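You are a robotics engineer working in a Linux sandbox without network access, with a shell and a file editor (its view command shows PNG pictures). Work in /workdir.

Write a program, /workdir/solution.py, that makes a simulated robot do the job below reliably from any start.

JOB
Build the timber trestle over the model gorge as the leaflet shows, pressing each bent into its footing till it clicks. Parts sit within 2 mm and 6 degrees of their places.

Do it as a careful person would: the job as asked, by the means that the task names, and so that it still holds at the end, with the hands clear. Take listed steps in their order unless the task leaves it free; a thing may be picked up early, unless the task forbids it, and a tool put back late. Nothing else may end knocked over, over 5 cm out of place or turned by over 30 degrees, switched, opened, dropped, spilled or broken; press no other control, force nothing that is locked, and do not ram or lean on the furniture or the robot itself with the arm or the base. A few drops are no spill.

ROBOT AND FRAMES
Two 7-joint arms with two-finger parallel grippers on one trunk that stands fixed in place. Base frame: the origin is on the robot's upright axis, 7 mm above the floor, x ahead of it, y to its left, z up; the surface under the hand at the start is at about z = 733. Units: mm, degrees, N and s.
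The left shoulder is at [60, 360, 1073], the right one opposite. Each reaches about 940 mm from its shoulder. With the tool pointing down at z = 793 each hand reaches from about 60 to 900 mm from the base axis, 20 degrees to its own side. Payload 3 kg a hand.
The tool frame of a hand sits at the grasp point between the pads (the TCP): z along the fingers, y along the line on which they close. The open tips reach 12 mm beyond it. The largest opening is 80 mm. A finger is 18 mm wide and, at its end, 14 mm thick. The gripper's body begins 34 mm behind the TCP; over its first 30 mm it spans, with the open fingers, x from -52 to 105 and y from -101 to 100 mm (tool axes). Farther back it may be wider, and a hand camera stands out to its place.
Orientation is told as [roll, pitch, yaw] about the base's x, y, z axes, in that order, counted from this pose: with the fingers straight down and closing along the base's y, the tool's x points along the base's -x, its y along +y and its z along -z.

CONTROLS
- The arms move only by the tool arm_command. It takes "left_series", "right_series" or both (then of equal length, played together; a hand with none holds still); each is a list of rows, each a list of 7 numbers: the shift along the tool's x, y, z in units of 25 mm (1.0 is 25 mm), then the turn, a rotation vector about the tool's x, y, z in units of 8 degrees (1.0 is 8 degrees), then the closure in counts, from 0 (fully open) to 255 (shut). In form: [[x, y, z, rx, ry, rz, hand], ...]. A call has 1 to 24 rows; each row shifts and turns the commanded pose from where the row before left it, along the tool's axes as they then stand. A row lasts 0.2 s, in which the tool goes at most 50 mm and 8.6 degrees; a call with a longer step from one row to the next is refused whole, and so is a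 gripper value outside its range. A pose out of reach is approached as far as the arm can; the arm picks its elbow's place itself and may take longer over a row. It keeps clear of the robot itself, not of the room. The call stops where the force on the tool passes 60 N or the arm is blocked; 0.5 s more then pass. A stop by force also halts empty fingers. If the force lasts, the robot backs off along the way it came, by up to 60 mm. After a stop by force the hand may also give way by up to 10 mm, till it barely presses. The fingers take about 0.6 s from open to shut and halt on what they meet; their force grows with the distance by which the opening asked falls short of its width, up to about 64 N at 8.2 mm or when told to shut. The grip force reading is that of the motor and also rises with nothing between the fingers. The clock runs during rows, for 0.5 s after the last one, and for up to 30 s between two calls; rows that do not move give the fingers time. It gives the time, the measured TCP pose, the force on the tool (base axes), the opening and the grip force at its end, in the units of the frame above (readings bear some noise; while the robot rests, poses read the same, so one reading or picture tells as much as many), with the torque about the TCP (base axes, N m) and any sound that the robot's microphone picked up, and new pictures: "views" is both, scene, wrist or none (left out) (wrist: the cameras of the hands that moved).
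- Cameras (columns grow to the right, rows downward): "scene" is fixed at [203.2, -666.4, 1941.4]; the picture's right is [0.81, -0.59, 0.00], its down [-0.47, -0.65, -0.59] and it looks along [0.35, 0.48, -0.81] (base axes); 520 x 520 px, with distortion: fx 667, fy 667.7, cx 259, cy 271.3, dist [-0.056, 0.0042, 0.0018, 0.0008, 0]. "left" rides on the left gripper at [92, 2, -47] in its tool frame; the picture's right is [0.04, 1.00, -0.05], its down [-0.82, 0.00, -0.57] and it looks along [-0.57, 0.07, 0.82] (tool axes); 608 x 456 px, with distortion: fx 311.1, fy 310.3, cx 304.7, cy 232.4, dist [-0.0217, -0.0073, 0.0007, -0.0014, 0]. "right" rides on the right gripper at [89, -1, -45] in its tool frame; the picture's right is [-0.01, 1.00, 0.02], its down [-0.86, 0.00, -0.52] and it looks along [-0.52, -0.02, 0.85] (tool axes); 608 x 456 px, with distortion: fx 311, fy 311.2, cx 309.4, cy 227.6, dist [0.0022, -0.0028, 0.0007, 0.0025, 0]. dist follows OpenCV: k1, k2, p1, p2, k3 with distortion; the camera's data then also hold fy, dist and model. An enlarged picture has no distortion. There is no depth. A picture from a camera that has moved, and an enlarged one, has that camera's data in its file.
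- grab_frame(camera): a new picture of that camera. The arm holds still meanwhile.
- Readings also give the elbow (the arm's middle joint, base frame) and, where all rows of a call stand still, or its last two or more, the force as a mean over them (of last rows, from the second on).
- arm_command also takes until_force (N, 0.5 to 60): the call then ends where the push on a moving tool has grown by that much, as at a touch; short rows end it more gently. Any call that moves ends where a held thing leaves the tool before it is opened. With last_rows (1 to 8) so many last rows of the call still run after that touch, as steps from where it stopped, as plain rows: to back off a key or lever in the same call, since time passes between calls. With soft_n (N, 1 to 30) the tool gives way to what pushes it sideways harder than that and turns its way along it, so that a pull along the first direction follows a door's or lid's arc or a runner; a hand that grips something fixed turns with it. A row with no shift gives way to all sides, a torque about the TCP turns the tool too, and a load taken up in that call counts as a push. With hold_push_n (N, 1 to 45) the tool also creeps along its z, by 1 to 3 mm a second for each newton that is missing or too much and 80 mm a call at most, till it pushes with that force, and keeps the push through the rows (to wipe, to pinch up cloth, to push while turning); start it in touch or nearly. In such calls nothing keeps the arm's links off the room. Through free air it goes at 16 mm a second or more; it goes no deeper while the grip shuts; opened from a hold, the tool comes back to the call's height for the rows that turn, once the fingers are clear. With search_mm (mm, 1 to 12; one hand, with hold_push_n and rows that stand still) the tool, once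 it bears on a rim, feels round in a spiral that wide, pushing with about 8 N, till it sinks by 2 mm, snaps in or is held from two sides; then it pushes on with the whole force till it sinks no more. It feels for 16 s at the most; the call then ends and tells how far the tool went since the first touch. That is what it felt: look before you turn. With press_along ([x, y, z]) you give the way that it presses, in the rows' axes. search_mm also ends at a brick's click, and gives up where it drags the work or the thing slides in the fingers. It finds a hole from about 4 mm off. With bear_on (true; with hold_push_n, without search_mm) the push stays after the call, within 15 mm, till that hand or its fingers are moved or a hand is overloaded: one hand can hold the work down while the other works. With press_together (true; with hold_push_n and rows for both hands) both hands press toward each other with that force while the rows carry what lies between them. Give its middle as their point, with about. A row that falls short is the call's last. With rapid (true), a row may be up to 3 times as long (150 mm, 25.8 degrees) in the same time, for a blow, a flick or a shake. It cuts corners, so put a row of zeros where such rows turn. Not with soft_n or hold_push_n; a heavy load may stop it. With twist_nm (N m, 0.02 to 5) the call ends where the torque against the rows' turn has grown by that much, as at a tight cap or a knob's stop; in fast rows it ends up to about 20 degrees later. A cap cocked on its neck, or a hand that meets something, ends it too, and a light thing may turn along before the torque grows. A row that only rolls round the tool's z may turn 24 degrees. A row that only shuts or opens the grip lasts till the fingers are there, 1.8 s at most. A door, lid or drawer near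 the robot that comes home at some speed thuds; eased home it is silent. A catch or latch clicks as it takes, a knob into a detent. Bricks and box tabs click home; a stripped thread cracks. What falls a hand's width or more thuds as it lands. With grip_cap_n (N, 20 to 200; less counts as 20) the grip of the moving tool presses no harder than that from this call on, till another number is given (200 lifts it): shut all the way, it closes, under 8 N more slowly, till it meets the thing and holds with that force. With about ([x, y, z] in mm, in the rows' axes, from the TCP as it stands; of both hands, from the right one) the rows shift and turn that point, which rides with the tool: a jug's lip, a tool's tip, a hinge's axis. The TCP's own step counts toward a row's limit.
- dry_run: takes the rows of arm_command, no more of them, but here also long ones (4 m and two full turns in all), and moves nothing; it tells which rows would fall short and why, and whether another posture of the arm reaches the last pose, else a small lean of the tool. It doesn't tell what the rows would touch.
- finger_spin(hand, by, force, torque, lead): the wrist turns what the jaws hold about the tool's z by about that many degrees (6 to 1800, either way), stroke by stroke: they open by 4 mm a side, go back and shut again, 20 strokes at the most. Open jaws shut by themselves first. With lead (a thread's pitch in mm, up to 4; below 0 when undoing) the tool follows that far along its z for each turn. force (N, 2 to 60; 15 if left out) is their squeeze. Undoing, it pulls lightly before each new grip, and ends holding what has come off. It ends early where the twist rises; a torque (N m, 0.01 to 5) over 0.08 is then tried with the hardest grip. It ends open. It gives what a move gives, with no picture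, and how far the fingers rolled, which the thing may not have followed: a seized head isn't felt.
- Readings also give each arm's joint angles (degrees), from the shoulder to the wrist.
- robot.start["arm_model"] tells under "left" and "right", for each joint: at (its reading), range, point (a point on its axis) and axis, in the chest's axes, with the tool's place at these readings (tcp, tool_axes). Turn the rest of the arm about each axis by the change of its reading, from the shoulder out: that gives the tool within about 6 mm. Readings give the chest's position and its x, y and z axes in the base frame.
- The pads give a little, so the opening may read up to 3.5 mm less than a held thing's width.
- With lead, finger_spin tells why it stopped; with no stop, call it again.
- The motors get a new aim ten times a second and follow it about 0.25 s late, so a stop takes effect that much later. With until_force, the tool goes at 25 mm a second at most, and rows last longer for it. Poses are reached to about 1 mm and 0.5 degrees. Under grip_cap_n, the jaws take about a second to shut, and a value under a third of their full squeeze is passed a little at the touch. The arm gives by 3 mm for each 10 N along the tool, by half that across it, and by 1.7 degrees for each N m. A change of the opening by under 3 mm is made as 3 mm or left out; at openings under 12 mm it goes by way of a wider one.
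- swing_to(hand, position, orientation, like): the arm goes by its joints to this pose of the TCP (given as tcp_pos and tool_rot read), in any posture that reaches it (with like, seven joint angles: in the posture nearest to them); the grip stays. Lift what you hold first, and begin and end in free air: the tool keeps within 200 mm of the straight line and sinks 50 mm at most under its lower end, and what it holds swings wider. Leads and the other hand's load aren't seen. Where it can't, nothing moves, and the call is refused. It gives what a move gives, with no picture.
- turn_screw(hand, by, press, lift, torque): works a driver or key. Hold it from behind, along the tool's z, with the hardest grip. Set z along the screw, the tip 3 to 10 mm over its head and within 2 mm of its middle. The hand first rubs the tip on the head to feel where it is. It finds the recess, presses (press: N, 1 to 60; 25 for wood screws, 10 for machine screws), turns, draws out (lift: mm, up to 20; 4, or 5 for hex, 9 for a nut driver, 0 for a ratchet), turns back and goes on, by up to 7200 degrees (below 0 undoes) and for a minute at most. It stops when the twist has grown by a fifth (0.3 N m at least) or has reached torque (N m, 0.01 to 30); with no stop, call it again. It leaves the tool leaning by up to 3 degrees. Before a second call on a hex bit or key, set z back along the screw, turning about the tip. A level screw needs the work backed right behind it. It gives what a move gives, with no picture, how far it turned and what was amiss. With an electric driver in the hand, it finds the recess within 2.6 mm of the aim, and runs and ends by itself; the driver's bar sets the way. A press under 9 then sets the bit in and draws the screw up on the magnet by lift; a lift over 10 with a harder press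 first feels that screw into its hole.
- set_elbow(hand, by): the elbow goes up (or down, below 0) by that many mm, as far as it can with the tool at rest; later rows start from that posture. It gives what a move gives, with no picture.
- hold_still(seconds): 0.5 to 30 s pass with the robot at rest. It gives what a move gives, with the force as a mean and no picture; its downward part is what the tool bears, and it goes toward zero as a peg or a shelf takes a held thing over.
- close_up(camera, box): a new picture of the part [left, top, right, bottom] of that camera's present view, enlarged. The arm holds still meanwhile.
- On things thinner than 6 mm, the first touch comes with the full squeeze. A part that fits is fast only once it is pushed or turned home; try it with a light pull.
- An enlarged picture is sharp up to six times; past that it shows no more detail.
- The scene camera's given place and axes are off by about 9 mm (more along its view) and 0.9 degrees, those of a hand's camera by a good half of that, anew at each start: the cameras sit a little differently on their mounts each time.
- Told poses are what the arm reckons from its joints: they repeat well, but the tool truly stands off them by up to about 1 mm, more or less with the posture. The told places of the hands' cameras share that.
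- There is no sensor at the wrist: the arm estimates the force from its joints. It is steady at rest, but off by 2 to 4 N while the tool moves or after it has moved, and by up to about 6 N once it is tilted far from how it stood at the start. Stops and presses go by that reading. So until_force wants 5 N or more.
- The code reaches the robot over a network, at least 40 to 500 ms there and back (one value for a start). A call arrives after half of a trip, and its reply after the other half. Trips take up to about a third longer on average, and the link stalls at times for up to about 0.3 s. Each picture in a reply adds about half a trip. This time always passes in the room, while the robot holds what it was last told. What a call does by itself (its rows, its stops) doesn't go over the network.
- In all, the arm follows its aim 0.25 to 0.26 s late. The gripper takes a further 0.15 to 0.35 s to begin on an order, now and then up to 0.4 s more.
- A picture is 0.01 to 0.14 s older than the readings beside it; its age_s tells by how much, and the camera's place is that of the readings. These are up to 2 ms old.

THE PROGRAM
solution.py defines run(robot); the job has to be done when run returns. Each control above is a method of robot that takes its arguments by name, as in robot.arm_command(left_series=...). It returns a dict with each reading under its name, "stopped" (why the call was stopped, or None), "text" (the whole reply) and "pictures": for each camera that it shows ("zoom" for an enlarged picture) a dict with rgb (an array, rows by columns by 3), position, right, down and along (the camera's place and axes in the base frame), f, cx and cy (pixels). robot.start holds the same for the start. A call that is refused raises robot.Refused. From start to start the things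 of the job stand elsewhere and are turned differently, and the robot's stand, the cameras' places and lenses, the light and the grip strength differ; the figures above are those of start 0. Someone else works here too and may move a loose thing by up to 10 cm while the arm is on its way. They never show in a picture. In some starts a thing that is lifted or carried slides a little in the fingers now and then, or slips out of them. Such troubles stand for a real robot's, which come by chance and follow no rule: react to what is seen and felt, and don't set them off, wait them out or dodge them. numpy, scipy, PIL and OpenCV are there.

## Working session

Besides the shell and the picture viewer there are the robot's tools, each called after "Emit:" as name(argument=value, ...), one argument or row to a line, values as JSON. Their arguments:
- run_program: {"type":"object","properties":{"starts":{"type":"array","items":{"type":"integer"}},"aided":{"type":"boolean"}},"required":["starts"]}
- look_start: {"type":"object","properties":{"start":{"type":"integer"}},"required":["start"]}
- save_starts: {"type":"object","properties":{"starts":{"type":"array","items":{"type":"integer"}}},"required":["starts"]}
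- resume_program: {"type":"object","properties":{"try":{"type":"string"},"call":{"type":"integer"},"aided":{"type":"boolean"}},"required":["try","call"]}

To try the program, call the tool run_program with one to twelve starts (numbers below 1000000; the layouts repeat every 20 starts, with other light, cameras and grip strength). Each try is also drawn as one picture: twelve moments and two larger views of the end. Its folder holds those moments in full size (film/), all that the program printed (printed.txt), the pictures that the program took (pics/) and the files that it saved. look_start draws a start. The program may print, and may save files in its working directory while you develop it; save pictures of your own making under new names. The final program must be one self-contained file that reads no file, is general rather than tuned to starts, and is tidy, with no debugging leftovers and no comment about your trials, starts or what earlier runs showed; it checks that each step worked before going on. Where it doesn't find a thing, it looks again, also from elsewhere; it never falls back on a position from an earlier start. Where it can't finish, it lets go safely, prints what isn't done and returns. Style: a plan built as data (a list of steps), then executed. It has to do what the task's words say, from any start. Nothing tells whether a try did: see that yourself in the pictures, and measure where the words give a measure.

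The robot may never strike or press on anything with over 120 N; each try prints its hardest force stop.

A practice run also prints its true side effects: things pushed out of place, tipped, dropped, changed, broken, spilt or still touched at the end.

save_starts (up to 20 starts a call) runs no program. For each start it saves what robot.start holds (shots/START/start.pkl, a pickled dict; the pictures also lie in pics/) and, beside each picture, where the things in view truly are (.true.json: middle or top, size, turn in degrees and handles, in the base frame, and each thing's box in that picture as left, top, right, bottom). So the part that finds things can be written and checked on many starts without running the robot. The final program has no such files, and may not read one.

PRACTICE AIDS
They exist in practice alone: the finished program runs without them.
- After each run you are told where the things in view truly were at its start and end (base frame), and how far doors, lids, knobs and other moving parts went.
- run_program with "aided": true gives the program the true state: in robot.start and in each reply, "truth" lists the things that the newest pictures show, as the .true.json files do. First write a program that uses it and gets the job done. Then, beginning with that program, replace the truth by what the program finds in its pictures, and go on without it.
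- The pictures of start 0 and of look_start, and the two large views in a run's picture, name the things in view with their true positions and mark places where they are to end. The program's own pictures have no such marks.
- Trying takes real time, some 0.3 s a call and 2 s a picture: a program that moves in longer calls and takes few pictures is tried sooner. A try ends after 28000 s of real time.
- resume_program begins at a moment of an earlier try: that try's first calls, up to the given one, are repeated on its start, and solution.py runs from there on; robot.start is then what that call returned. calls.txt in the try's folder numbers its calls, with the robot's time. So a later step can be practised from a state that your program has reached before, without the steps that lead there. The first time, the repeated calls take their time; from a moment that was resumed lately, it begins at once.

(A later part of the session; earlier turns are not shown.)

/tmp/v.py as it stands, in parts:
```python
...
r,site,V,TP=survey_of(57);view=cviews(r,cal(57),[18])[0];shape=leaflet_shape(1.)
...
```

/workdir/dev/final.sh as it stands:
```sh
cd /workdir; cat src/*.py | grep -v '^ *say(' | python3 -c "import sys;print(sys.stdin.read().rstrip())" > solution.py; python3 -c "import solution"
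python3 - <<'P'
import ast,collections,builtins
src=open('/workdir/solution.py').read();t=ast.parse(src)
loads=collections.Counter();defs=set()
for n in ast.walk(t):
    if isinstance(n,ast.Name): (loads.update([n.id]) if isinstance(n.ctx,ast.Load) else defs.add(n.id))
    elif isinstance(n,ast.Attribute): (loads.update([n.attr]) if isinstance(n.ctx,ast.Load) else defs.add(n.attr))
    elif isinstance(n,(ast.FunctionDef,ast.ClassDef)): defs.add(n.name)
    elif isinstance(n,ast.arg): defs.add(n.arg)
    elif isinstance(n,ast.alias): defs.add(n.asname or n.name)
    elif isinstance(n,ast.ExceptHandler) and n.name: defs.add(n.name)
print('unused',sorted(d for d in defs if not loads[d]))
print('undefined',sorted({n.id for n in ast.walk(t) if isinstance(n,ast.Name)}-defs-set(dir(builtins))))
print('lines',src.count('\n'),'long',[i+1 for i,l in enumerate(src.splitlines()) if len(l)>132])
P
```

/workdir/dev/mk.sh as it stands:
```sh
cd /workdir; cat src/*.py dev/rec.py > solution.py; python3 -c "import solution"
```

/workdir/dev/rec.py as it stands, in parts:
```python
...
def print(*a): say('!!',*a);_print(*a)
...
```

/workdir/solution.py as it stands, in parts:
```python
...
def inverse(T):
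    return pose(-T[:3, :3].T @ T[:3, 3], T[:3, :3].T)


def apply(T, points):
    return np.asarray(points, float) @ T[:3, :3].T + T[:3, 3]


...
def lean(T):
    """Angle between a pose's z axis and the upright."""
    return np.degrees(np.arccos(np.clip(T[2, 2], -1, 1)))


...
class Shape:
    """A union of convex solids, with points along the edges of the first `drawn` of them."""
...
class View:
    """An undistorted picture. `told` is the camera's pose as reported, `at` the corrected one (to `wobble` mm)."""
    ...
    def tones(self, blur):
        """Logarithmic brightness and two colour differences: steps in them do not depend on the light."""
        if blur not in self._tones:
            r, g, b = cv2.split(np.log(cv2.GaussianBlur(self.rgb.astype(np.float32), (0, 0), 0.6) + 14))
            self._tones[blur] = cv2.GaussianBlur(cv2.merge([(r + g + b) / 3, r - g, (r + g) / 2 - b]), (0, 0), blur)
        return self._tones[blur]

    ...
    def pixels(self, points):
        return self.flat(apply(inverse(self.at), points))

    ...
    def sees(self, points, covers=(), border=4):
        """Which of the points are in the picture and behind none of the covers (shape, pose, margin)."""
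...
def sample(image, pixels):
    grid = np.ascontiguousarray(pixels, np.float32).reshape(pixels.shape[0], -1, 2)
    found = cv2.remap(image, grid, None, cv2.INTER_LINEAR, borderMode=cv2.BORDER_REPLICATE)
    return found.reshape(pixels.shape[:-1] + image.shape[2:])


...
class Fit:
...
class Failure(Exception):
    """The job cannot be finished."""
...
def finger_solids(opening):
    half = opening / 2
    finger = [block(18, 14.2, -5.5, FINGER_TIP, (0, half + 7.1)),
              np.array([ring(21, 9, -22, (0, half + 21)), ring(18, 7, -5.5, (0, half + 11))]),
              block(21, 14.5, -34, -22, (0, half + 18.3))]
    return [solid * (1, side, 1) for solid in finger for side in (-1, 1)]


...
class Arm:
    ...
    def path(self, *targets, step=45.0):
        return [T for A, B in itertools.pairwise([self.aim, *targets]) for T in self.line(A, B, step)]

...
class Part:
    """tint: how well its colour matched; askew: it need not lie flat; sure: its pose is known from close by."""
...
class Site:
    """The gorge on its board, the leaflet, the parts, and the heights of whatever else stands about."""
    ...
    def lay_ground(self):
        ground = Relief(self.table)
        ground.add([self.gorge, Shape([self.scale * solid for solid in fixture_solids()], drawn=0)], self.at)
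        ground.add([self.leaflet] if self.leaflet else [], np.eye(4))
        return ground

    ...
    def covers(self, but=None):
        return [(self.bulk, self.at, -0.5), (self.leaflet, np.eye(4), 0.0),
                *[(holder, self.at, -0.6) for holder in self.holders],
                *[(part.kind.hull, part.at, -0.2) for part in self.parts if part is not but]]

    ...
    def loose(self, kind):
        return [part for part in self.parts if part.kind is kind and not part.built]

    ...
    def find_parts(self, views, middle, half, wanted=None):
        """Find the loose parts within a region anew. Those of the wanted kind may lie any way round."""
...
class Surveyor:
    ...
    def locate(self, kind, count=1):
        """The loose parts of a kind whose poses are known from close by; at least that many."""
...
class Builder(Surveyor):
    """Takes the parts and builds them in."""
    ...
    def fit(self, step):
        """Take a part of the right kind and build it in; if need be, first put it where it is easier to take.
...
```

```bash
cd /workdir && awk '/close_up/{n++} $1>=575 && $1<=680 && $4=="close_up" {printf "%s:%s ", $1, n}' runs/052_start132/calls.txt; echo; ls runs/052_start132/pics | sed -n '300,312p' | tr '\n' ' '; cat runs/052_start132/pics/160_zoom.json 2>/dev/null| head -c 600; cat dev/rec.py
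```

```text
580:149 590:150 593:151 596:152 599:153 602:154 605:155 609:156 612:157 616:158 625:159 628:160 631:161 634:162 637:163 641:164 650:165 651:166 652:167 667:168 670:169 673:170 676:171 679:172 
425_zoom.png 426_zoom.json 426_zoom.png 432_zoom.json 432_zoom.png 435_zoom.json 435_zoom.png 438_zoom.json 438_zoom.png 443_zoom.json 443_zoom.png 454_zoom.json 454_zoom.png {"position": [756.8, 212.7, 1035.4], "right": [0.9292, 0.3694, -0.0156], "down": [0.3126, -0.7623, 0.5666], "along": [0.1974, -0.5314, -0.8238], "f": 395.0, "cx": 257.2, "cy": 294.6, "age_s": 0.121}
# ---- development recorder (not part of the final program)
import pickle as _pk, time as _time
np.set_printoptions(precision=2,suppress=True,linewidth=200)
_LIMIT=5400;_OUT=[];_LOG=[];_TXT=[];_B=[];_T0=_time.time()
def say(*a): _TXT.append(f'[{len(_LOG):3} {_time.time()-_T0:4.0f}] '+' '.join(map(str,a)))
_print=print
def print(*a): say('!!',*a);_print(*a)
_shoot=Arm.shoot
def _rec_shoot(self,*a,**k):
    b=self.at;v=_shoot(self,*a,**k);s=_B[0].site
    _LOG.append(dict(arm=self.name,told=v.told,f=v.f,centre=v.centre,at=self.at,opening=self.opening,correction=self.correction,grey=v.grey,fits=[],truth=_TR[-1],
        site=s and (s.at,s.scale,s.leaflet and s.leaflet.solids,[(p.kind.name,p.at,p.built) for p in s.parts])))
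    v.number=len(_LOG)
    return v
Arm.shoot=_rec_shoot
_fit_edges=fit_edges
def fit_edges(sights,poses_of,*a,**k):
    f=_fit_edges(sights,poses_of,*a,**k)
    for (v,shape,_),T in zip(sights,poses_of(f.values)):
        if hasattr(v,'number'): _LOG[v.number-1]['fits'].append((shape.radius,T,f.score))
    return f
_init=Surveyor.__init__
def _rec_init(self,robot): _B.append(self);_init(self,robot)
Surveyor.__init__=_rec_init
_follow=Arm.follow;_note=Arm.note
def _rec_note(self,reply):
    _note(self,reply);self.text=reply['text'];self.stopped=reply.get('stopped');self.joints=[reply[n+'_joint angles'] for n in ('left','right')],[reply[n+'_elbow'] for n in ('left','right')];self.heard=' '.join(l for l in self.text.splitlines() if l.startswith('heard'))
Arm.note=_rec_note
def _rec_follow(self,poses,**o):
    if _time.time()-_T0>_LIMIT and not _OUT: _OUT.append(1);raise Failure('DEV TIME LIMIT')
    try: return _follow(self,poses,**o)
    finally:
        self.most=max(getattr(self,'most',0),self.wound)
        if self.stopped and 'as was asked' not in self.stopped or not self.stopped and (gap(self.at,poses[-1])[0]>6 and len(poses)>2) or self.heard and 'snap' not in self.heard or 'short' in self.text or 'leant' in self.text or 'something' in self.text:
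            say('   ** MOVE',self.name,self.stopped,self.heard,self.at[:3,3],poses[-1][:3,3],self.attitude(poses[-1]),self.force,self.opening,self.joints[0][self.side<0],[l for l in self.text.splitlines() if 'short' in l or 'leant' in l or 'something' in l])
_unwind=Arm.unwind
def _rec_unwind(self):
    j,a=self.joints[0][self.side<0],self.at[:3,3].round();_unwind(self);say('     unwind',self.name,a,np.round(j),np.round(self.joints[0][self.side<0]),self.stopped,[l for l in self.text.splitlines() if 'leant' in l or 'something' in l])
Arm.unwind=_rec_unwind
Arm.follow=_rec_follow
_find=Site.find_parts
def _rec_find(self,*a,**k):
    r=_find(self,*a,**k);say('   found',*[f'{p.kind.name[:5]}{p.middle.round().astype(int).tolist()}L{lean(p.at):.0f}:{p.fit.score:.2f}' for p in r]);return r
Site.find_parts=_rec_find
_run=run
_TR=[None]
class _Proxy:
    def __init__(s,r): s.r=r
    def __getattr__(s,n): return getattr(s.r,n)
    def close_up(s,**k):
        x=s.r.close_up(**k);_TR.append(x.get('truth'));return x
def run(robot):
    robot=_Proxy(robot)
    try: _run(robot)
    except Exception:
        import traceback;print(traceback.format_exc())
    finally:
        s=_B[0].site
        _pk.dump(dict(views=_LOG,truth=robot.start.get('truth'),extra=None,clutter=s and s.clutter.heights[::3,::3].astype(np.float16)),open('log.pkl','wb'))
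        say('cpu',_time.process_time(),'MB',__import__('resource').getrusage(0).ru_maxrss//1024,'most wound',[getattr(a,"most",0) for a in _B[0].arms]);open('log.txt','w').write('\n'.join(_TXT)+'\n')
```

```bash
cd /workdir && python3 - <<'E'
import cv2,numpy as np
ims=[cv2.imread(f'runs/052_start132/pics/{n}_zoom.png') for n in (568,571,580,596,599,602,605,609,612,616,650,651)]
ims=[cv2.resize(i,(456,342)) for i in ims]
cv2.imwrite('/tmp/m.png',np.vstack([np.hstack(ims[k:k+4]) for k in (0,4,8)]))
E
```

```text
[ WARN:0@0.012] global loadsave.cpp:275 findDecoder imread_('runs/052_start132/pics/571_zoom.png'): can't open/read file: check file path/integrity
[ WARN:0@0.012] global loadsave.cpp:275 findDecoder imread_('runs/052_start132/pics/580_zoom.png'): can't open/read file: check file path/integrity
[ WARN:0@0.012] global loadsave.cpp:275 findDecoder imread_('runs/052_start132/pics/596_zoom.png'): can't open/read file: check file path/integrity
[ WARN:0@0.020] global loadsave.cpp:275 findDecoder imread_('runs/052_start132/pics/602_zoom.png'): can't open/read file: check file path/integrity
[ WARN:0@0.020] global loadsave.cpp:275 findDecoder imread_('runs/052_start132/pics/605_zoom.png'): can't open/read file: check file path/integrity
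[ WARN:0@0.020] global loadsave.cpp:275 findDecoder imread_('runs/052_start132/pics/609_zoom.png'): can't open/read file: check file path/integrity
[ WARN:0@0.020] global loadsave.cpp:275 findDecoder imread_('runs/052_start132/pics/612_zoom.png'): can't open/read file: check file path/integrity
[ WARN:0@0.020] global loadsave.cpp:275 findDecoder imread_('runs/052_start132/pics/616_zoom.png'): can't open/read file: check file path/integrity
[ WARN:0@0.026] global loadsave.cpp:275 findDecoder imread_('runs/052_start132/pics/651_zoom.png'): can't open/read file: check file path/integrity
Traceback (most recent call last):
  File "<stdin>", line 3, in <module>
cv2.error: OpenCV(4.12.0) /io/opencv/modules/imgproc/src/resize.cpp:4208: error: (-215:Assertion failed) !ssize.empty() in function 'resize'
```

View /tmp/m.png

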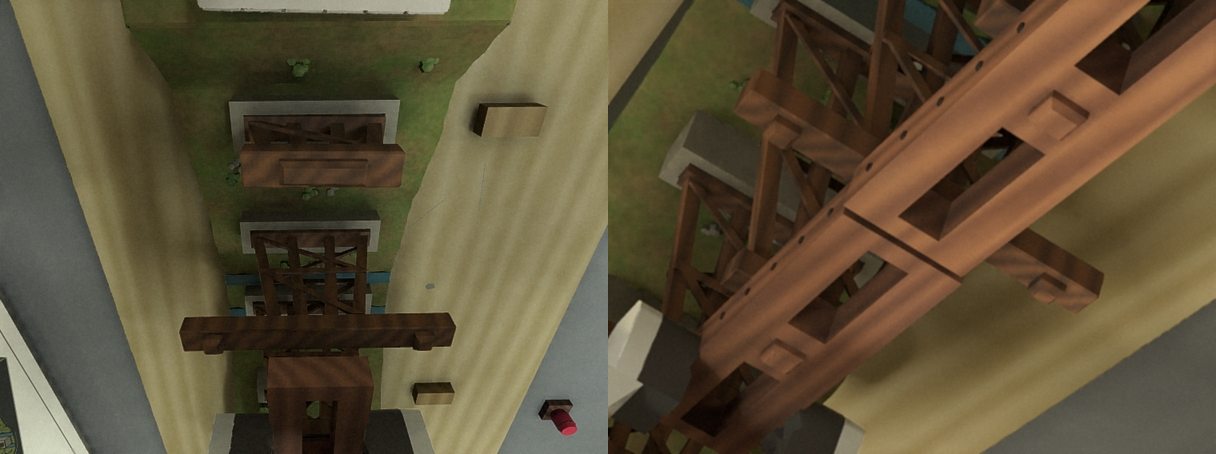

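```bash
cd /workdir && cat > dev/mo.py <<'E'
# mo.py RUNDIR cols width n... : montage of the n-th zoom pictures
import cv2,numpy as np,sys,glob
fs=sorted(glob.glob(f'/workdir/runs/{sys.argv[1]}/pics/*_zoom.png'),key=lambda f:int(f.split('/')[-1].split('_')[0]))
c,w=int(sys.argv[2]),int(sys.argv[3])
ims=[cv2.putText(cv2.resize(cv2.imread(fs[int(n)-1]),(w,w*3//4),interpolation=cv2.INTER_AREA),n,(4,16),0,.55,(0,255,255),1) for n in sys.argv[4:]]
while len(ims)%c: ims.append(ims[0]*0)
cv2.imwrite('/tmp/m.png',np.vstack([np.hstack(ims[k:k+c]) for k in range(0,len(ims),c)]))
E
python3 dev/mo.py 052_start132 3 500 147 149 152 153 154 155 156 157 158
```

```text
(no output)
```

View /tmp/m.png

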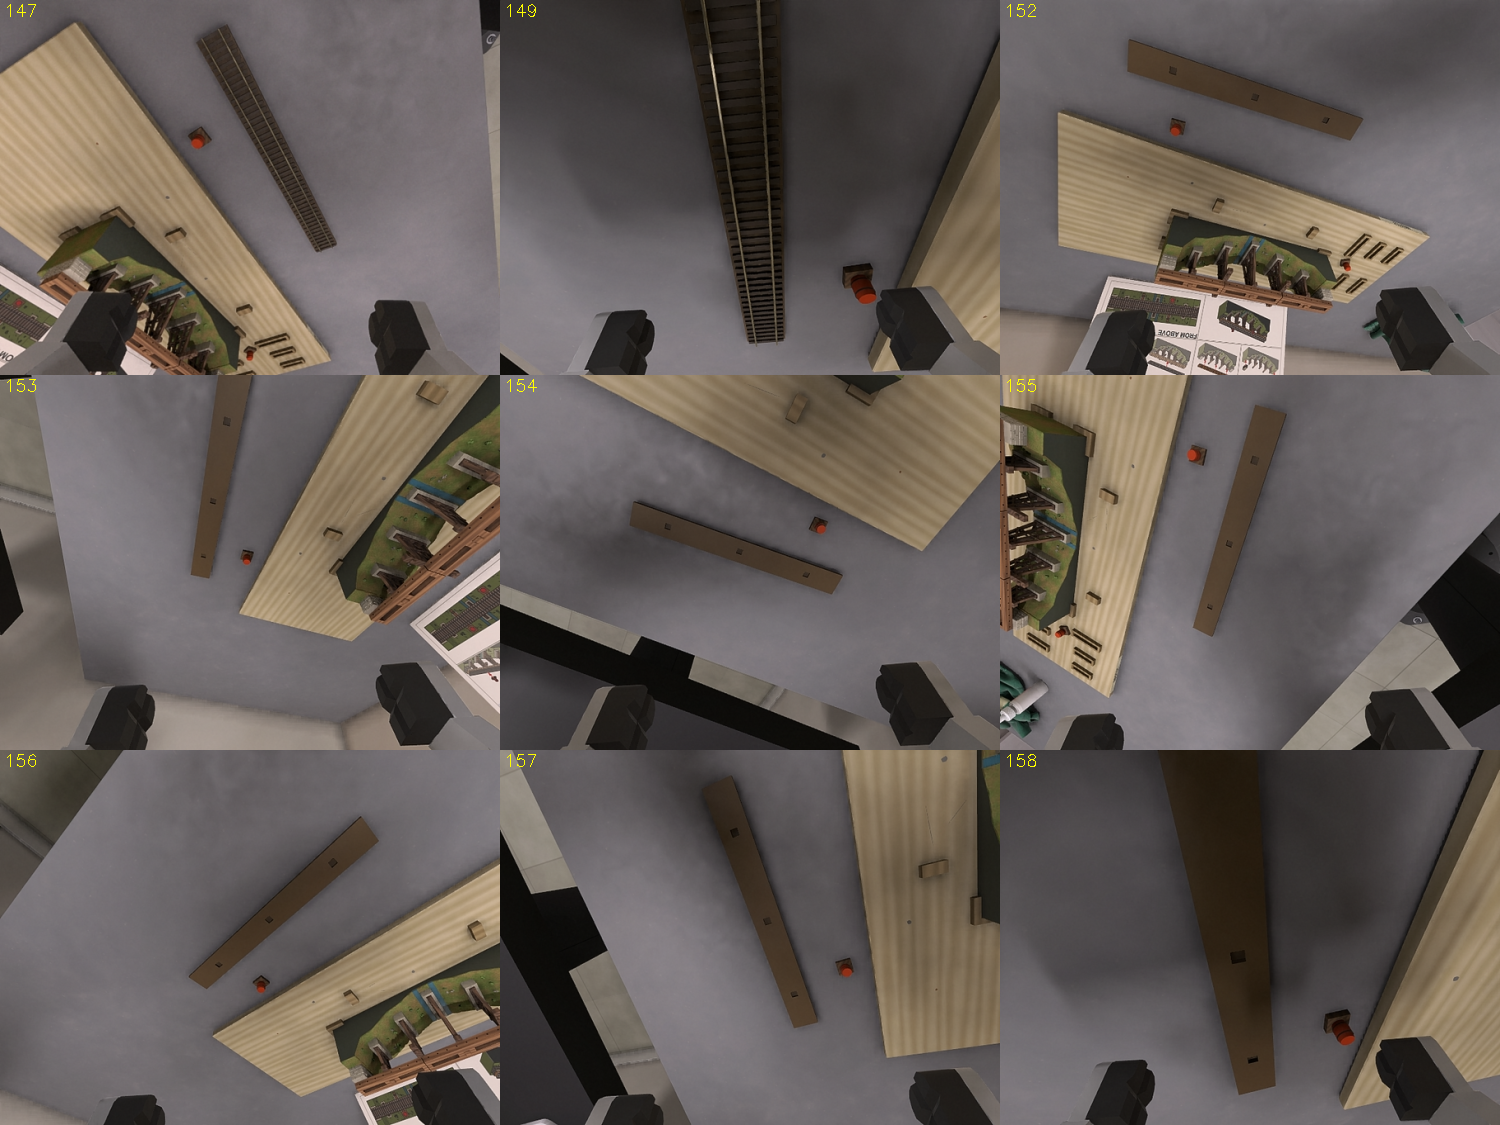

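```bash
cd /workdir && sh dev/mk.sh && cat >> solution.py <<'E'
_exec=Builder.execute
def _stop_at_track(self,step):
    if str(step).startswith('fit the track'):
        self.locate(self.site.kinds['track']);raise Failure('dev stop')
    _exec(self,step)
Builder.execute=_stop_at_track
E
python3 -c "import solution"
```

```text
(no output)
```

Emit:
run_program(
  starts=[132],
  aided=true,
)

```text
start 132: the program ran to its end; ended at 1758 s after 774 calls; force stops 0; side effects: none; picture: runs/053_start132/film.png
truly, at the start (base frame, mm): stone abutment middle [809.0, 71.0, 756.0], turned -105.0 degrees; fire barrel platform middle [687.0, 297.0, 756.0], turned -56.0 degrees; stone abutment middle [806.0, -124.0, 756.0], turned 73.0 degrees; fire barrel platform middle [566.0, -73.0, 743.0], turned -81.0 degrees; stringer span middle [636.0, -126.0, 753.0], turned -87.0 degrees; stringer span middle [690.0, -123.0, 753.0], turned -87.0 degrees; stringer span middle [743.0, -120.0, 753.0], turned -87.0 degrees; bridge track middle [649.0, 103.0, 759.0], turned -87.0 degrees; short trestle bent middle [616.0, 355.0, 766.0], turned 85.0 degrees; medium trestle bent middle [749.0, 345.0, 776.0], turned 87.0 degrees; tall trestle bent middle [640.0, 285.0, 782.0], turned 93.0 degrees; medium trestle bent middle [720.0, 387.0, 776.0], turned 112.0 degrees; short trestle bent middle [638.0, 327.0, 766.0], turned 93.0 degrees; model gorge middle [727.0, 108.0, 780.0], turned -87.0 degrees; instant glue bottle middle [734.0, 533.0, 793.0], turned 112.0 degrees; trestle board middle [706.0, 107.0, 745.0], turned -87.0 degrees
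truly, at the end (base frame, mm): stone abutment middle [734.0, -22.0, 817.0], turned -87.0 degrees; fire barrel platform middle [688.0, 296.0, 756.0], turned -56.0 degrees; stone abutment middle [720.0, 236.0, 817.0], turned 94.0 degrees; fire barrel platform middle [566.0, -73.0, 743.0], turned -81.0 degrees; stringer span middle [722.0, 200.0, 831.0], turned -87.0 degrees; stringer span middle [727.0, 107.0, 831.0], turned -87.0 degrees; stringer span middle [732.0, 14.0, 831.0], turned -87.0 degrees; bridge track middle [500.0, -11.0, 738.0], turned -87.0 degrees; short trestle bent middle [722.0, 200.0, 809.0], turned 93.0 degrees; medium trestle bent middle [729.0, 60.0, 800.0], turned 93.0 degrees; tall trestle bent middle [727.0, 107.0, 794.0], turned 93.0 degrees; medium trestle bent middle [724.0, 153.0, 800.0], turned 93.0 degrees; short trestle bent middle [732.0, 14.0, 809.0], turned 93.0 degrees
Setback (clear the track in the middle): it slipped in the fingers.
Setback (fit the short bent on the right): it clings to a finger.
Setback (fit the stringer on the left): it clings to a finger.
Stopped: dev stop. Not done: fit the track in the middle; check the track in the middle; fit the platform on the left; check the platform on the left; check the track in the middle; fit the platform on the right; check the platform on the right; check the track in the middle; check the platform on the left.
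```

```bash
cd /workdir && grep -n -B7 -A10 "clings" runs/053_start132/log.txt | grep -v -e align -e settle | sed 's/  */ /g' | cut -c1-230; grep -n -B4 -A8 "slipped in" runs/053_start132/log.txt | grep -v -e align -e settle | sed 's/  */ /g' | cut -c1-230; tail -5 runs/053_start132/log.txt | cut -c1-200
```

```text
110-[ 72 508] in hand [-0.06 0.06 -0.54] [-0.24 -0.04 0.08] [0.56 0.85] [347, 242] off [ 0.04 -0.06 7.37] [ 0.22 -0. -0.12]
111-[ 72 513] touch [0.19 0.14 1.56] [ 0.22 -0.01 -0.17] [0.2 1.9 0.8] 0
114-[ 74 518] in hand [ 0.09 -0.04 0.43] [-0.16 0.2 -0.48] [0.64 0.79] [275, 291] off [0.13 0.27 1.43] [0.35 0.2 0.36]
115-[ 74 523] opened 7.4 8.4
116-[ 74 526] opened 12.4 12.3
117:[ 74 530] !! Setback (fit the short bent on the right): it clings to a finger.
118-[ 74 546] opened 7.4 8.2
119-[ 74 546] opened 12.4 12.2
120-[ 76 556] board [-0.49 0.38 -0. ] 0.01 0.92
121-[ 76 556] CREPT [-0.8 0.62 0. 0. -0. 0.03]
122-[ 79 569] found short[637, 327, 766]L0:0.79 platf[687, 297, 757]L0:0.85
123-[ 82 584] found short[520, 192, 753]L0:0.73
124-[ 82 586] GRASP short bent left 1 from [637. 327. 766.] 0 [-0. -0. 3.] [ 0. -0. 3.] 7 12 to [731. 16. 789.] 0
125-[ 83 590] pregrasp 50 [-0.6 0.13 -0. 0.08 -0.05 -0.11] 0.89
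--
269-[135 1017] closed [-0.05 -0.34 0.09] 23.4 24.2 [0.9 1.6 2.7]
272-[135 1033] set down [ 1.12 -0.16 0.74] 23.4
273-[135 1035] opened 24.7 24.3
274-[135 1037] opened 29.2 29.4
275:[135 1040] !! Setback (fit the stringer on the left): it clings to a finger.
276-[135 1053] opened 24.5 24.3
277-[135 1055] opened 29.2 29.3
278-[137 1067] board [ 0.38 -0.06 0. ] 0.14 0.92
279-[140 1080] found strin[563, -280, 739]L0:0.90
280-[143 1098] found strin[500, 210, 740]L0:0.92
281-[146 1115] found strin[635, -126, 752]L0:0.94 platf[566, -72, 743]L0:0.88
282-[146 1117] GRASP stringer left 14 from [ 635. -126. 752.] 0 [ 0. -0. -87.] [ -0. -0. -87.] 24 12 to [721. 200. 825.] 0
283-[147 1120] pregrasp 50 [-0.19 -0.11 -0.3 0.12 0.04 -0.04] 0.91
8-[ 23 125] pregrasp 50 [-0. -0.06 -0.03 0. -0. 0. ] 0.87
11-[ 23 131] closed [ 0.21 -0.64 0.5 ] 29.6 30.7 [-0.1 0.4 0.6]
12:[ 23 137] !! Setback (clear the track in the middle): it slipped in the fingers.
13-[ 23 147] opened 27.9 27.7
14-[ 23 148] opened 35.7 35.7
15-[ 25 158] board [-0.25 -0.18 -0. ] 0.03 0.94
16-[ 25 158] STEP clear the abutment on the right
17-[ 28 174] found abutm[805, -123, 755]L0:0.88
18-[ 31 191] found abutm[808, 71, 755]L0:0.91
19-[ 31 197] GRASP abutment left 55 rough from [808. 71. 755.] 0 [ 0. -5. 0.] [ 0. -5. 3.] 19 17 to [ 550. -200. 734.] 0
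20-[ 32 202] pregrasp 50 [ 0.1 -0.18 0.19 -0.07 -0.37 0.31] 0.79
[179 1325]    CHECK [-0.19  0.12  0.22 -0.08  0.1   0.27] [0.85 0.74] [0.23 0.3  0.3 ] 0.9
[179 1330]      unwind left [ 330.  470. 1071.] [  9. -55. -28. 160. -23.  73.  -0.] [-23. -49.   1. 161.   1.  68. -23.] None []
[182 1343]    found track[501, -11, 737]L0:0.80 platf[567, -72, 742]L1:0.80
[182 1343] !! Stopped: dev stop. Not done: fit the track in the middle; check the track in the middle; fit the platform on the left; check the platform on the left; check the track in the middle; fit 
[182 1347] cpu 173.206354675 MB 350 most wound [59.8, 36.0]
```

```bash
cd /workdir && python3 dev/mo.py 053_start132 3 500 73 74 80 135 138 141; sed -n '255,274p' runs/053_start132/log.txt | grep -v -e align -e settle | sed 's/  */ /g' | cut -c1-230; grep -c clings runs/0[345]*/printed.txt | grep -v ':0'
```

```text
[133 975] GRASP stringer right 36 from [ 690. -123. 752.] 0 [ 0. -0. 93.] [ 0. 0. 93.] 24 12 to [500. 210. 734.] 0
[134 979] pregrasp 50 [ 0.36 -0.2 0.44 0.02 -0.07 -0.02] 0.92
[134 984] closed [-0.02 0.46 0.4 ] 23.6 24.2 [-1.3 0.4 2.6]
[134 1002] set down [ 0.32 -0.12 0.55] 23.6
[134 1003] opened 24.9 24.5
[134 1004] opened 29.2 29.4
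[134 1007] GRASP stringer right 37 from [ 744. -120. 752.] 0 [ 0. -0. 93.] [-0. -0. 93.] 24 12 to [ 560. -280. 734.] 0
[135 1011] pregrasp 50 [ 0.46 0.07 0.4 -0.03 0.07 0.05] 0.94
[135 1017] closed [-0.05 -0.34 0.09] 23.4 24.2 [0.9 1.6 2.7]
[135 1033] set down [ 1.12 -0.16 0.74] 23.4
[135 1035] opened 24.7 24.3
[135 1037] opened 29.2 29.4
runs/053_start132/printed.txt:2
```

View /tmp/m.png

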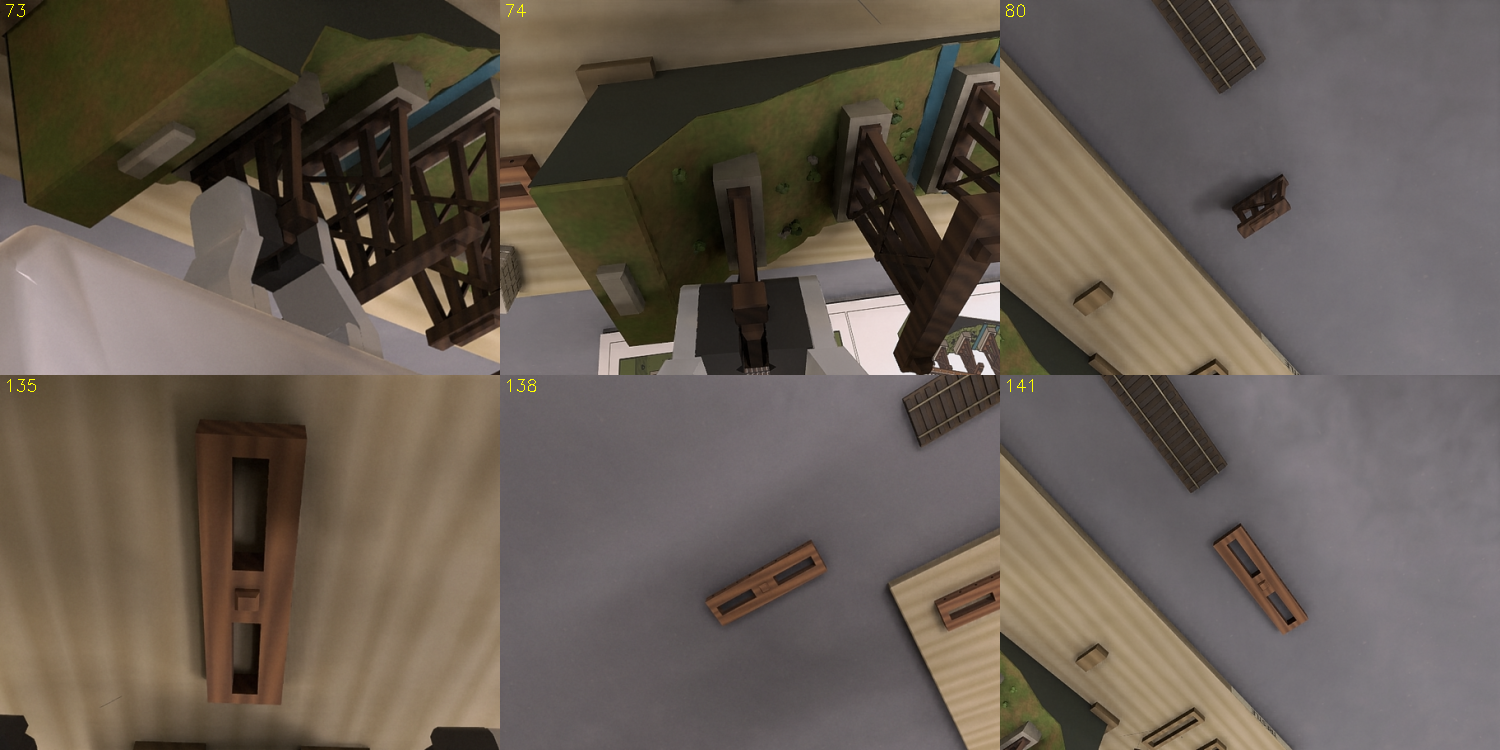

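```bash
cd /workdir && sh dev/final.sh >/dev/null && cat > dev/u0.py <<'E'
import sys,pickle,glob,json,numpy as np,cv2
sys.path.insert(0,'/workdir')
from solution import *
np.set_printoptions(precision=2,suppress=True,linewidth=200)
def files(d): return sorted(glob.glob(f'/workdir/runs/{d}/pics/*_zoom.png'),key=lambda f:int(f.split('/')[-1].split('_')[0]))
def load(f,e):
    p=json.load(open(f[:-3]+'json'));p['rgb']=cv2.imread(f)[...,::-1]
    v=View(p,e['correction'],e['grey']);tool=v.told@inverse(inverse(e['at'])@e['told'])
    v.covers.append((Shape(finger_solids(e['opening']),drawn=0),tool,1.0));return v
def site_of(e):
    at,s,leaf,parts=e['site'];S=Site(at,s);S.leaflet=Shape(leaf,drawn=0);S.ground=S.lay_ground()
    S.parts=[Part(S.kinds[k],T,Fit(np.zeros(6),[.8],[500]),built=bu) for k,T,bu in parts];return S
def log(d): return pickle.load(open(f'/workdir/runs/{d}/log.pkl','rb'))['views']
E
cat > dev/u1.py <<'E'
from u0 import *
def feat(v,k,at,cov):
    step=k.pitch/2
    P=apply(at,[(x,step*j,4) for j in range(-44,45) for x in range(-6,7,1)])
    t=np.where(v.sees(P,cov)[:,None],sample(v.tones(0.7),v.pixels(P)[None])[0],np.nan).reshape(89,-1,3).mean(1)
    if np.isfinite(t[:,0]).sum()<20: return None
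    return np.r_[np.nanmedian(t,0)-v.grey, v.f/np.linalg.norm(v.at[:3,3]-at[:3,3])]
V=log('053_start132');S=site_of(V[-1]);k=S.kinds['track'];F=files('052_start132')
eL=[e for e in V if e['arm']=='left' and e['opening']>70][-1]
vs=[load(F[n-1],eL) for n in (155,156,157)]
tr=S.loose(k)[0]
r=S.find_parts(vs,tr.middle,(270,270),k)
for p in r: print(p.kind.name,p.middle,lean(p.at),p.fit.score,p.tint,p.askew)
tr=S.loose(k)[0]
for n in range(152,159): print(n,feat(load(F[n-1],eL),k,tr.at,S.covers(tr)))
for d in ['053_start132']+[f'051_start{n}' for n in range(120,130)]+[f'050_start{n}' for n in range(110,120)]:
    V=log(d);F=files(d);S=site_of(V[22]);k=S.kinds['track'];tr=S.loose(k)[0]
    o=[feat(load(F[n],V[n]),k,tr.at,S.covers(tr)) for n in (19,20,21)]
    print(d,*o)
E
cd dev && python3 u1.py
```

```text
track [489.27  -3.4  742.19] 8.88227828352418 0.779328750427525 0.553950471803546 True
platform [565.45 -71.53 743.03] 0.4374214181532041 0.8093807977736549 0.8605778776109219 False
152 [-0.69  0.11  0.17  0.98]
153 [-0.58  0.11  0.17  0.91]
154 [-0.72  0.09  0.12  0.95]
155 [-0.59  0.11  0.17  1.02]
156 [-0.78  0.13  0.22  1.02]
157 [-0.79  0.11  0.17  1.11]
158 [-1.06  0.13  0.26  2.37]
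053_start132 [-1.    0.06  0.07  1.09] [-0.87  0.05  0.05  1.11] [-0.78  0.02 -0.01  1.08]
051_start120 [-0.8   0.09  0.08  1.17] [-0.75  0.09  0.06  1.14] [-0.62  0.07  0.03  1.25]
051_start121 [-0.91  0.08  0.05  1.19] [-1.    0.07  0.02  1.15] [-0.86  0.04 -0.01  1.26]
051_start122 [-0.9   0.07  0.11  1.18] [-0.89  0.06  0.08  1.2 ] [-0.91  0.05  0.04  1.26]
051_start123 [-0.89  0.11  0.05  1.06] [-0.85  0.1   0.03  1.14] [-0.83  0.07 -0.    1.09]
051_start124 [-1.04  0.05  0.09  1.17] [-0.88  0.05  0.08  1.2 ] [-0.76  0.02  0.02  1.24]
051_start125 [-0.98  0.07  0.08  1.08] [-1.06  0.07  0.09  0.99] [-0.78  0.04  0.03  1.08]
051_start126 [-0.83  0.06  0.06  1.14] [-0.84  0.05  0.04  1.18] [-0.68  0.02 -0.    1.21]
051_start127 [-1.01  0.11  0.06  1.18] [-0.87  0.09  0.03  1.23] [-0.78  0.07  0.    1.17]
051_start128 [-0.86  0.13  0.02  1.11] [-0.91  0.12  0.01  1.15] [-0.7   0.08 -0.04  1.15]
051_start129 [-1.    0.1   0.02  1.18] [-0.88  0.08 -0.01  1.2 ] [-0.88  0.05 -0.04  1.27]
050_start110 [-0.8   0.06  0.01  1.09] [-0.75  0.05  0.    1.13] [-0.6   0.03 -0.03  1.16]
050_start111 [-0.91  0.09  0.05  1.09] [-0.91  0.08  0.02  1.12] [-0.72  0.05 -0.02  1.15]
050_start112 [-0.93  0.08  0.05  1.16] [-0.92  0.07  0.03  1.19] [-0.79  0.05 -0.    1.23]
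050_start113 [-1.01  0.09  0.07  1.21] [-0.76  0.08  0.05  1.27] [-0.73  0.05  0.01  1.29]
050_start114 [-0.83  0.07  0.01  1.1 ] [-0.71  0.07 -0.    1.15] [-0.68  0.03 -0.05  1.14]
050_start115 [-0.97  0.05  0.05  1.08] [-1.03  0.05  0.03  1.12] [-0.84  0.03 -0.01  1.11]
050_start116 [-0.91  0.1   0.07  1.16] [-0.77  0.1   0.06  1.24] [-0.6   0.07  0.01  1.27]
050_start117 [-1.19  0.06  0.06  1.12] [-0.92  0.06  0.03  1.17] [-0.98  0.03 -0.02  1.14]
050_start118 [-0.95  0.08  0.07  1.19] [-0.9   0.07  0.05  1.16] [-0.75  0.04  0.01  1.27]
050_start119 [-0.93  0.1   0.03  1.11] [-0.92  0.09  0.01  1.18] [-0.77  0.07 -0.01  1.17]
```

```bash
cd /workdir/dev && cat > u2.py <<'E'
from u0 import *
def feat(v,k,at,cov):
    P=apply(at,[(x,k.pitch*j/4,k.sketch.high[2]) for j in range(-88,89) for x in range(-11,12)])
    t=np.where(v.sees(P,cov),sample(v.tones(0.7),v.pixels(P)[None])[0,:,0],np.nan).reshape(177,-1).mean(1)
    h,f=np.abs(t[2:-2]-t[:-4]),np.abs(t[4:]-t[:-4]);ok=np.isfinite(h+f)
    if ok.sum()<20: return '   -     '
    return f'{np.mean(h[ok]>f[ok]):.2f}/{np.median(h[ok])*100:4.1f}'
V=log('053_start132');S=site_of(V[-1]);k=S.kinds['track'];F=files('052_start132')
eL=[e for e in V if e['arm']=='left' and e['opening']>70][-1]
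vs=[load(F[n-1],eL) for n in (155,156,157)]
tr=S.loose(k)[0]
r=S.find_parts(vs,tr.middle,(270,270),k)
tr=S.loose(k)[0]
print(*[feat(load(F[n-1],eL),k,tr.at,S.covers(tr)) for n in range(152,159)])
for d in ['053_start132']+[f'051_start{n}' for n in range(120,130)]+[f'050_start{n}' for n in range(110,120)]+[f'045_start{n}' for n in range(100,110)]:
    V=log(d);F=files(d);S=site_of(V[22]);k=S.kinds['track'];tr=S.loose(k)[0]
    o=[feat(load(F[n],V[n]),k,tr.at,S.covers(tr)) for n in range(13,22)]
    print(d[-3:],*o)
E
python3 u2.py
```

```text
0.18/ 0.4 0.24/ 0.3 0.24/ 0.3 0.20/ 0.3 0.20/ 0.6 0.14/ 0.7 0.12/ 0.9
132 0.83/ 4.8 0.95/ 7.6 0.91/ 6.1 0.81/ 6.0 0.90/ 6.2 0.97/ 5.5 0.87/ 6.5 0.94/12.8 0.88/ 7.1
120 0.72/ 3.2 0.80/ 3.1 0.75/ 2.5 0.87/ 5.3 0.98/10.1 0.87/ 7.2 0.85/ 6.1 0.96/12.8 0.83/ 7.8
121 0.79/ 3.8 0.89/ 6.4 0.82/ 6.6 0.86/ 5.4 0.98/15.4 0.98/11.1 0.84/ 6.3 0.95/17.7 0.94/ 8.1
122 0.72/ 2.5 0.72/ 2.5 0.57/ 2.0 0.84/ 4.4 0.94/11.6 0.88/ 8.5 0.87/ 7.2 0.94/14.4 0.84/ 7.9
123 0.77/ 3.2 0.91/ 6.9 0.87/ 6.0 0.80/ 4.8 0.82/ 4.3 0.94/ 4.7 0.80/ 5.7 0.92/10.2 0.68/ 5.6
124 0.76/ 3.1 0.71/ 2.4 0.61/ 1.9 0.86/ 4.0 0.89/ 8.3 0.91/ 6.8 0.73/ 6.6 0.92/ 9.5 0.80/ 7.3
125 0.83/ 3.4 0.92/12.3 0.95/10.6 0.73/ 5.0 0.78/ 4.3 0.78/ 3.4 0.88/ 6.1 0.83/ 6.6 0.71/ 5.0
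126 0.83/ 4.5 0.97/ 5.4 0.76/ 3.6 0.81/ 3.6 0.87/ 8.8 0.86/ 6.4 0.77/ 4.6 0.95/ 9.9 0.81/ 5.4
127 0.69/ 3.5 0.66/ 3.6 0.65/ 2.6 0.75/ 4.9 0.97/ 8.1 0.91/ 6.8 0.86/ 6.7 0.95/13.0 0.83/ 5.9
128 0.87/ 5.0 0.92/ 9.6 0.99/ 8.1 0.80/ 4.2 0.86/ 5.0 0.89/ 3.7 0.75/ 4.6 0.90/ 6.6 0.82/ 4.8
129 0.74/ 4.3 0.89/ 7.0 0.86/ 6.0 0.77/ 4.5 0.93/10.6 0.92/ 8.4 0.80/ 6.2 0.94/ 9.5 0.83/ 6.3
110 0.75/ 2.9 0.99/ 9.8 0.98/ 8.5 0.81/ 4.2 0.87/ 6.0 0.81/ 4.0 0.85/ 4.4 0.90/ 8.4 0.86/ 5.6
111 0.79/ 4.3 0.83/ 5.4 0.79/ 3.9 0.76/ 3.4 0.88/ 4.1 0.84/ 3.5 0.82/ 4.8 0.89/ 8.2 0.85/ 5.9
112 0.80/ 3.3 0.83/ 8.1 0.86/ 7.5 0.78/ 3.5 0.97/ 7.0 0.89/ 5.8 0.86/ 6.2 0.91/ 9.5 0.86/ 6.3
113 0.83/ 5.1 0.76/ 4.3 0.84/ 4.6 0.78/ 4.1 0.92/ 6.9 0.95/ 5.8 0.83/ 5.8 0.92/ 9.0 0.85/ 5.9
114 0.78/ 4.4 0.93/13.5 0.93/ 9.6 0.80/ 3.7 0.80/ 3.3 0.67/ 2.0 0.79/ 4.4 0.91/ 6.4 0.72/ 4.4
115 0.79/ 3.9 0.95/ 9.7 0.91/ 7.7 0.81/ 4.3 0.88/ 8.3 0.88/ 5.9 0.82/ 4.4 0.90/10.7 0.77/ 5.8
116 0.87/ 5.6 0.94/ 6.4 0.72/ 5.1 0.74/ 2.9 0.86/ 4.0 0.71/ 2.4 0.81/ 4.5 0.93/ 7.3 0.79/ 5.2
117 0.78/ 3.3 0.96/ 7.8 0.86/ 5.8 0.77/ 3.9 0.80/ 5.8 0.95/ 4.2 0.76/ 5.2 0.92/ 9.5 0.84/ 4.9
118 0.83/ 5.6 0.99/ 9.3 0.97/ 9.0 0.72/ 3.4 0.95/10.0 0.84/ 7.9 0.80/ 4.7 0.94/12.6 0.84/ 6.1
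119 0.80/ 3.1 0.93/ 4.8 0.64/ 3.1 0.77/ 4.1 0.98/10.6 0.96/ 8.4 0.75/ 4.4 0.94/12.1 0.75/ 6.0
100 0.78/ 3.5 0.83/ 7.3 0.96/ 7.3 0.80/ 4.6 0.86/11.7 0.97/ 8.9 0.85/ 5.5 0.94/12.4 0.90/ 8.4
101 0.89/ 5.2 0.83/10.5 0.87/ 9.4 0.76/ 3.5 0.76/ 2.6 0.72/ 2.0 0.67/ 3.3 0.83/ 5.8 0.71/ 4.1
102 0.73/ 1.8 0.72/ 1.6 0.66/ 1.9 0.82/ 5.0 0.79/ 4.2 0.84/ 3.6 0.80/ 4.9 0.94/ 8.1 0.80/ 5.6
103 0.75/ 3.6 0.84/ 4.4 0.85/ 4.0 0.73/ 2.9 0.72/ 2.7 0.67/ 1.8 0.77/ 3.9 0.91/ 6.2 0.64/ 3.9
104 0.73/ 2.9 0.73/ 2.5 0.65/ 2.1 0.78/ 3.5 0.90/12.9 0.88/ 8.9 0.80/ 6.1 0.97/13.1 0.84/ 7.6
105 0.81/ 3.2 0.96/ 7.2 0.74/ 5.5 0.75/ 2.7 0.72/ 2.6 0.81/ 2.7 0.84/ 4.9 0.82/ 6.0 0.88/ 4.4
106 0.85/ 3.6 0.95/10.9 0.92/ 8.8 0.77/ 3.8 0.86/ 5.4 0.72/ 2.9 0.82/ 4.8 0.90/ 7.5 0.80/ 4.7
107 0.82/ 3.4 0.98/11.7 0.87/ 9.5 0.81/ 4.1 0.90/12.0 0.95/ 9.2 0.94/ 7.4 0.94/11.7 0.90/ 7.4
108 0.68/ 2.2 0.70/ 2.4 0.64/ 2.0 0.84/ 4.6 0.86/ 4.7 0.99/ 5.5 0.80/ 5.0 0.95/ 9.9 0.84/ 5.8
109 0.83/ 6.1 0.95/15.1 0.92/11.9 0.75/ 3.9 0.96/10.1 0.87/ 7.2 0.84/ 7.9 0.92/10.4 0.86/ 8.1
```

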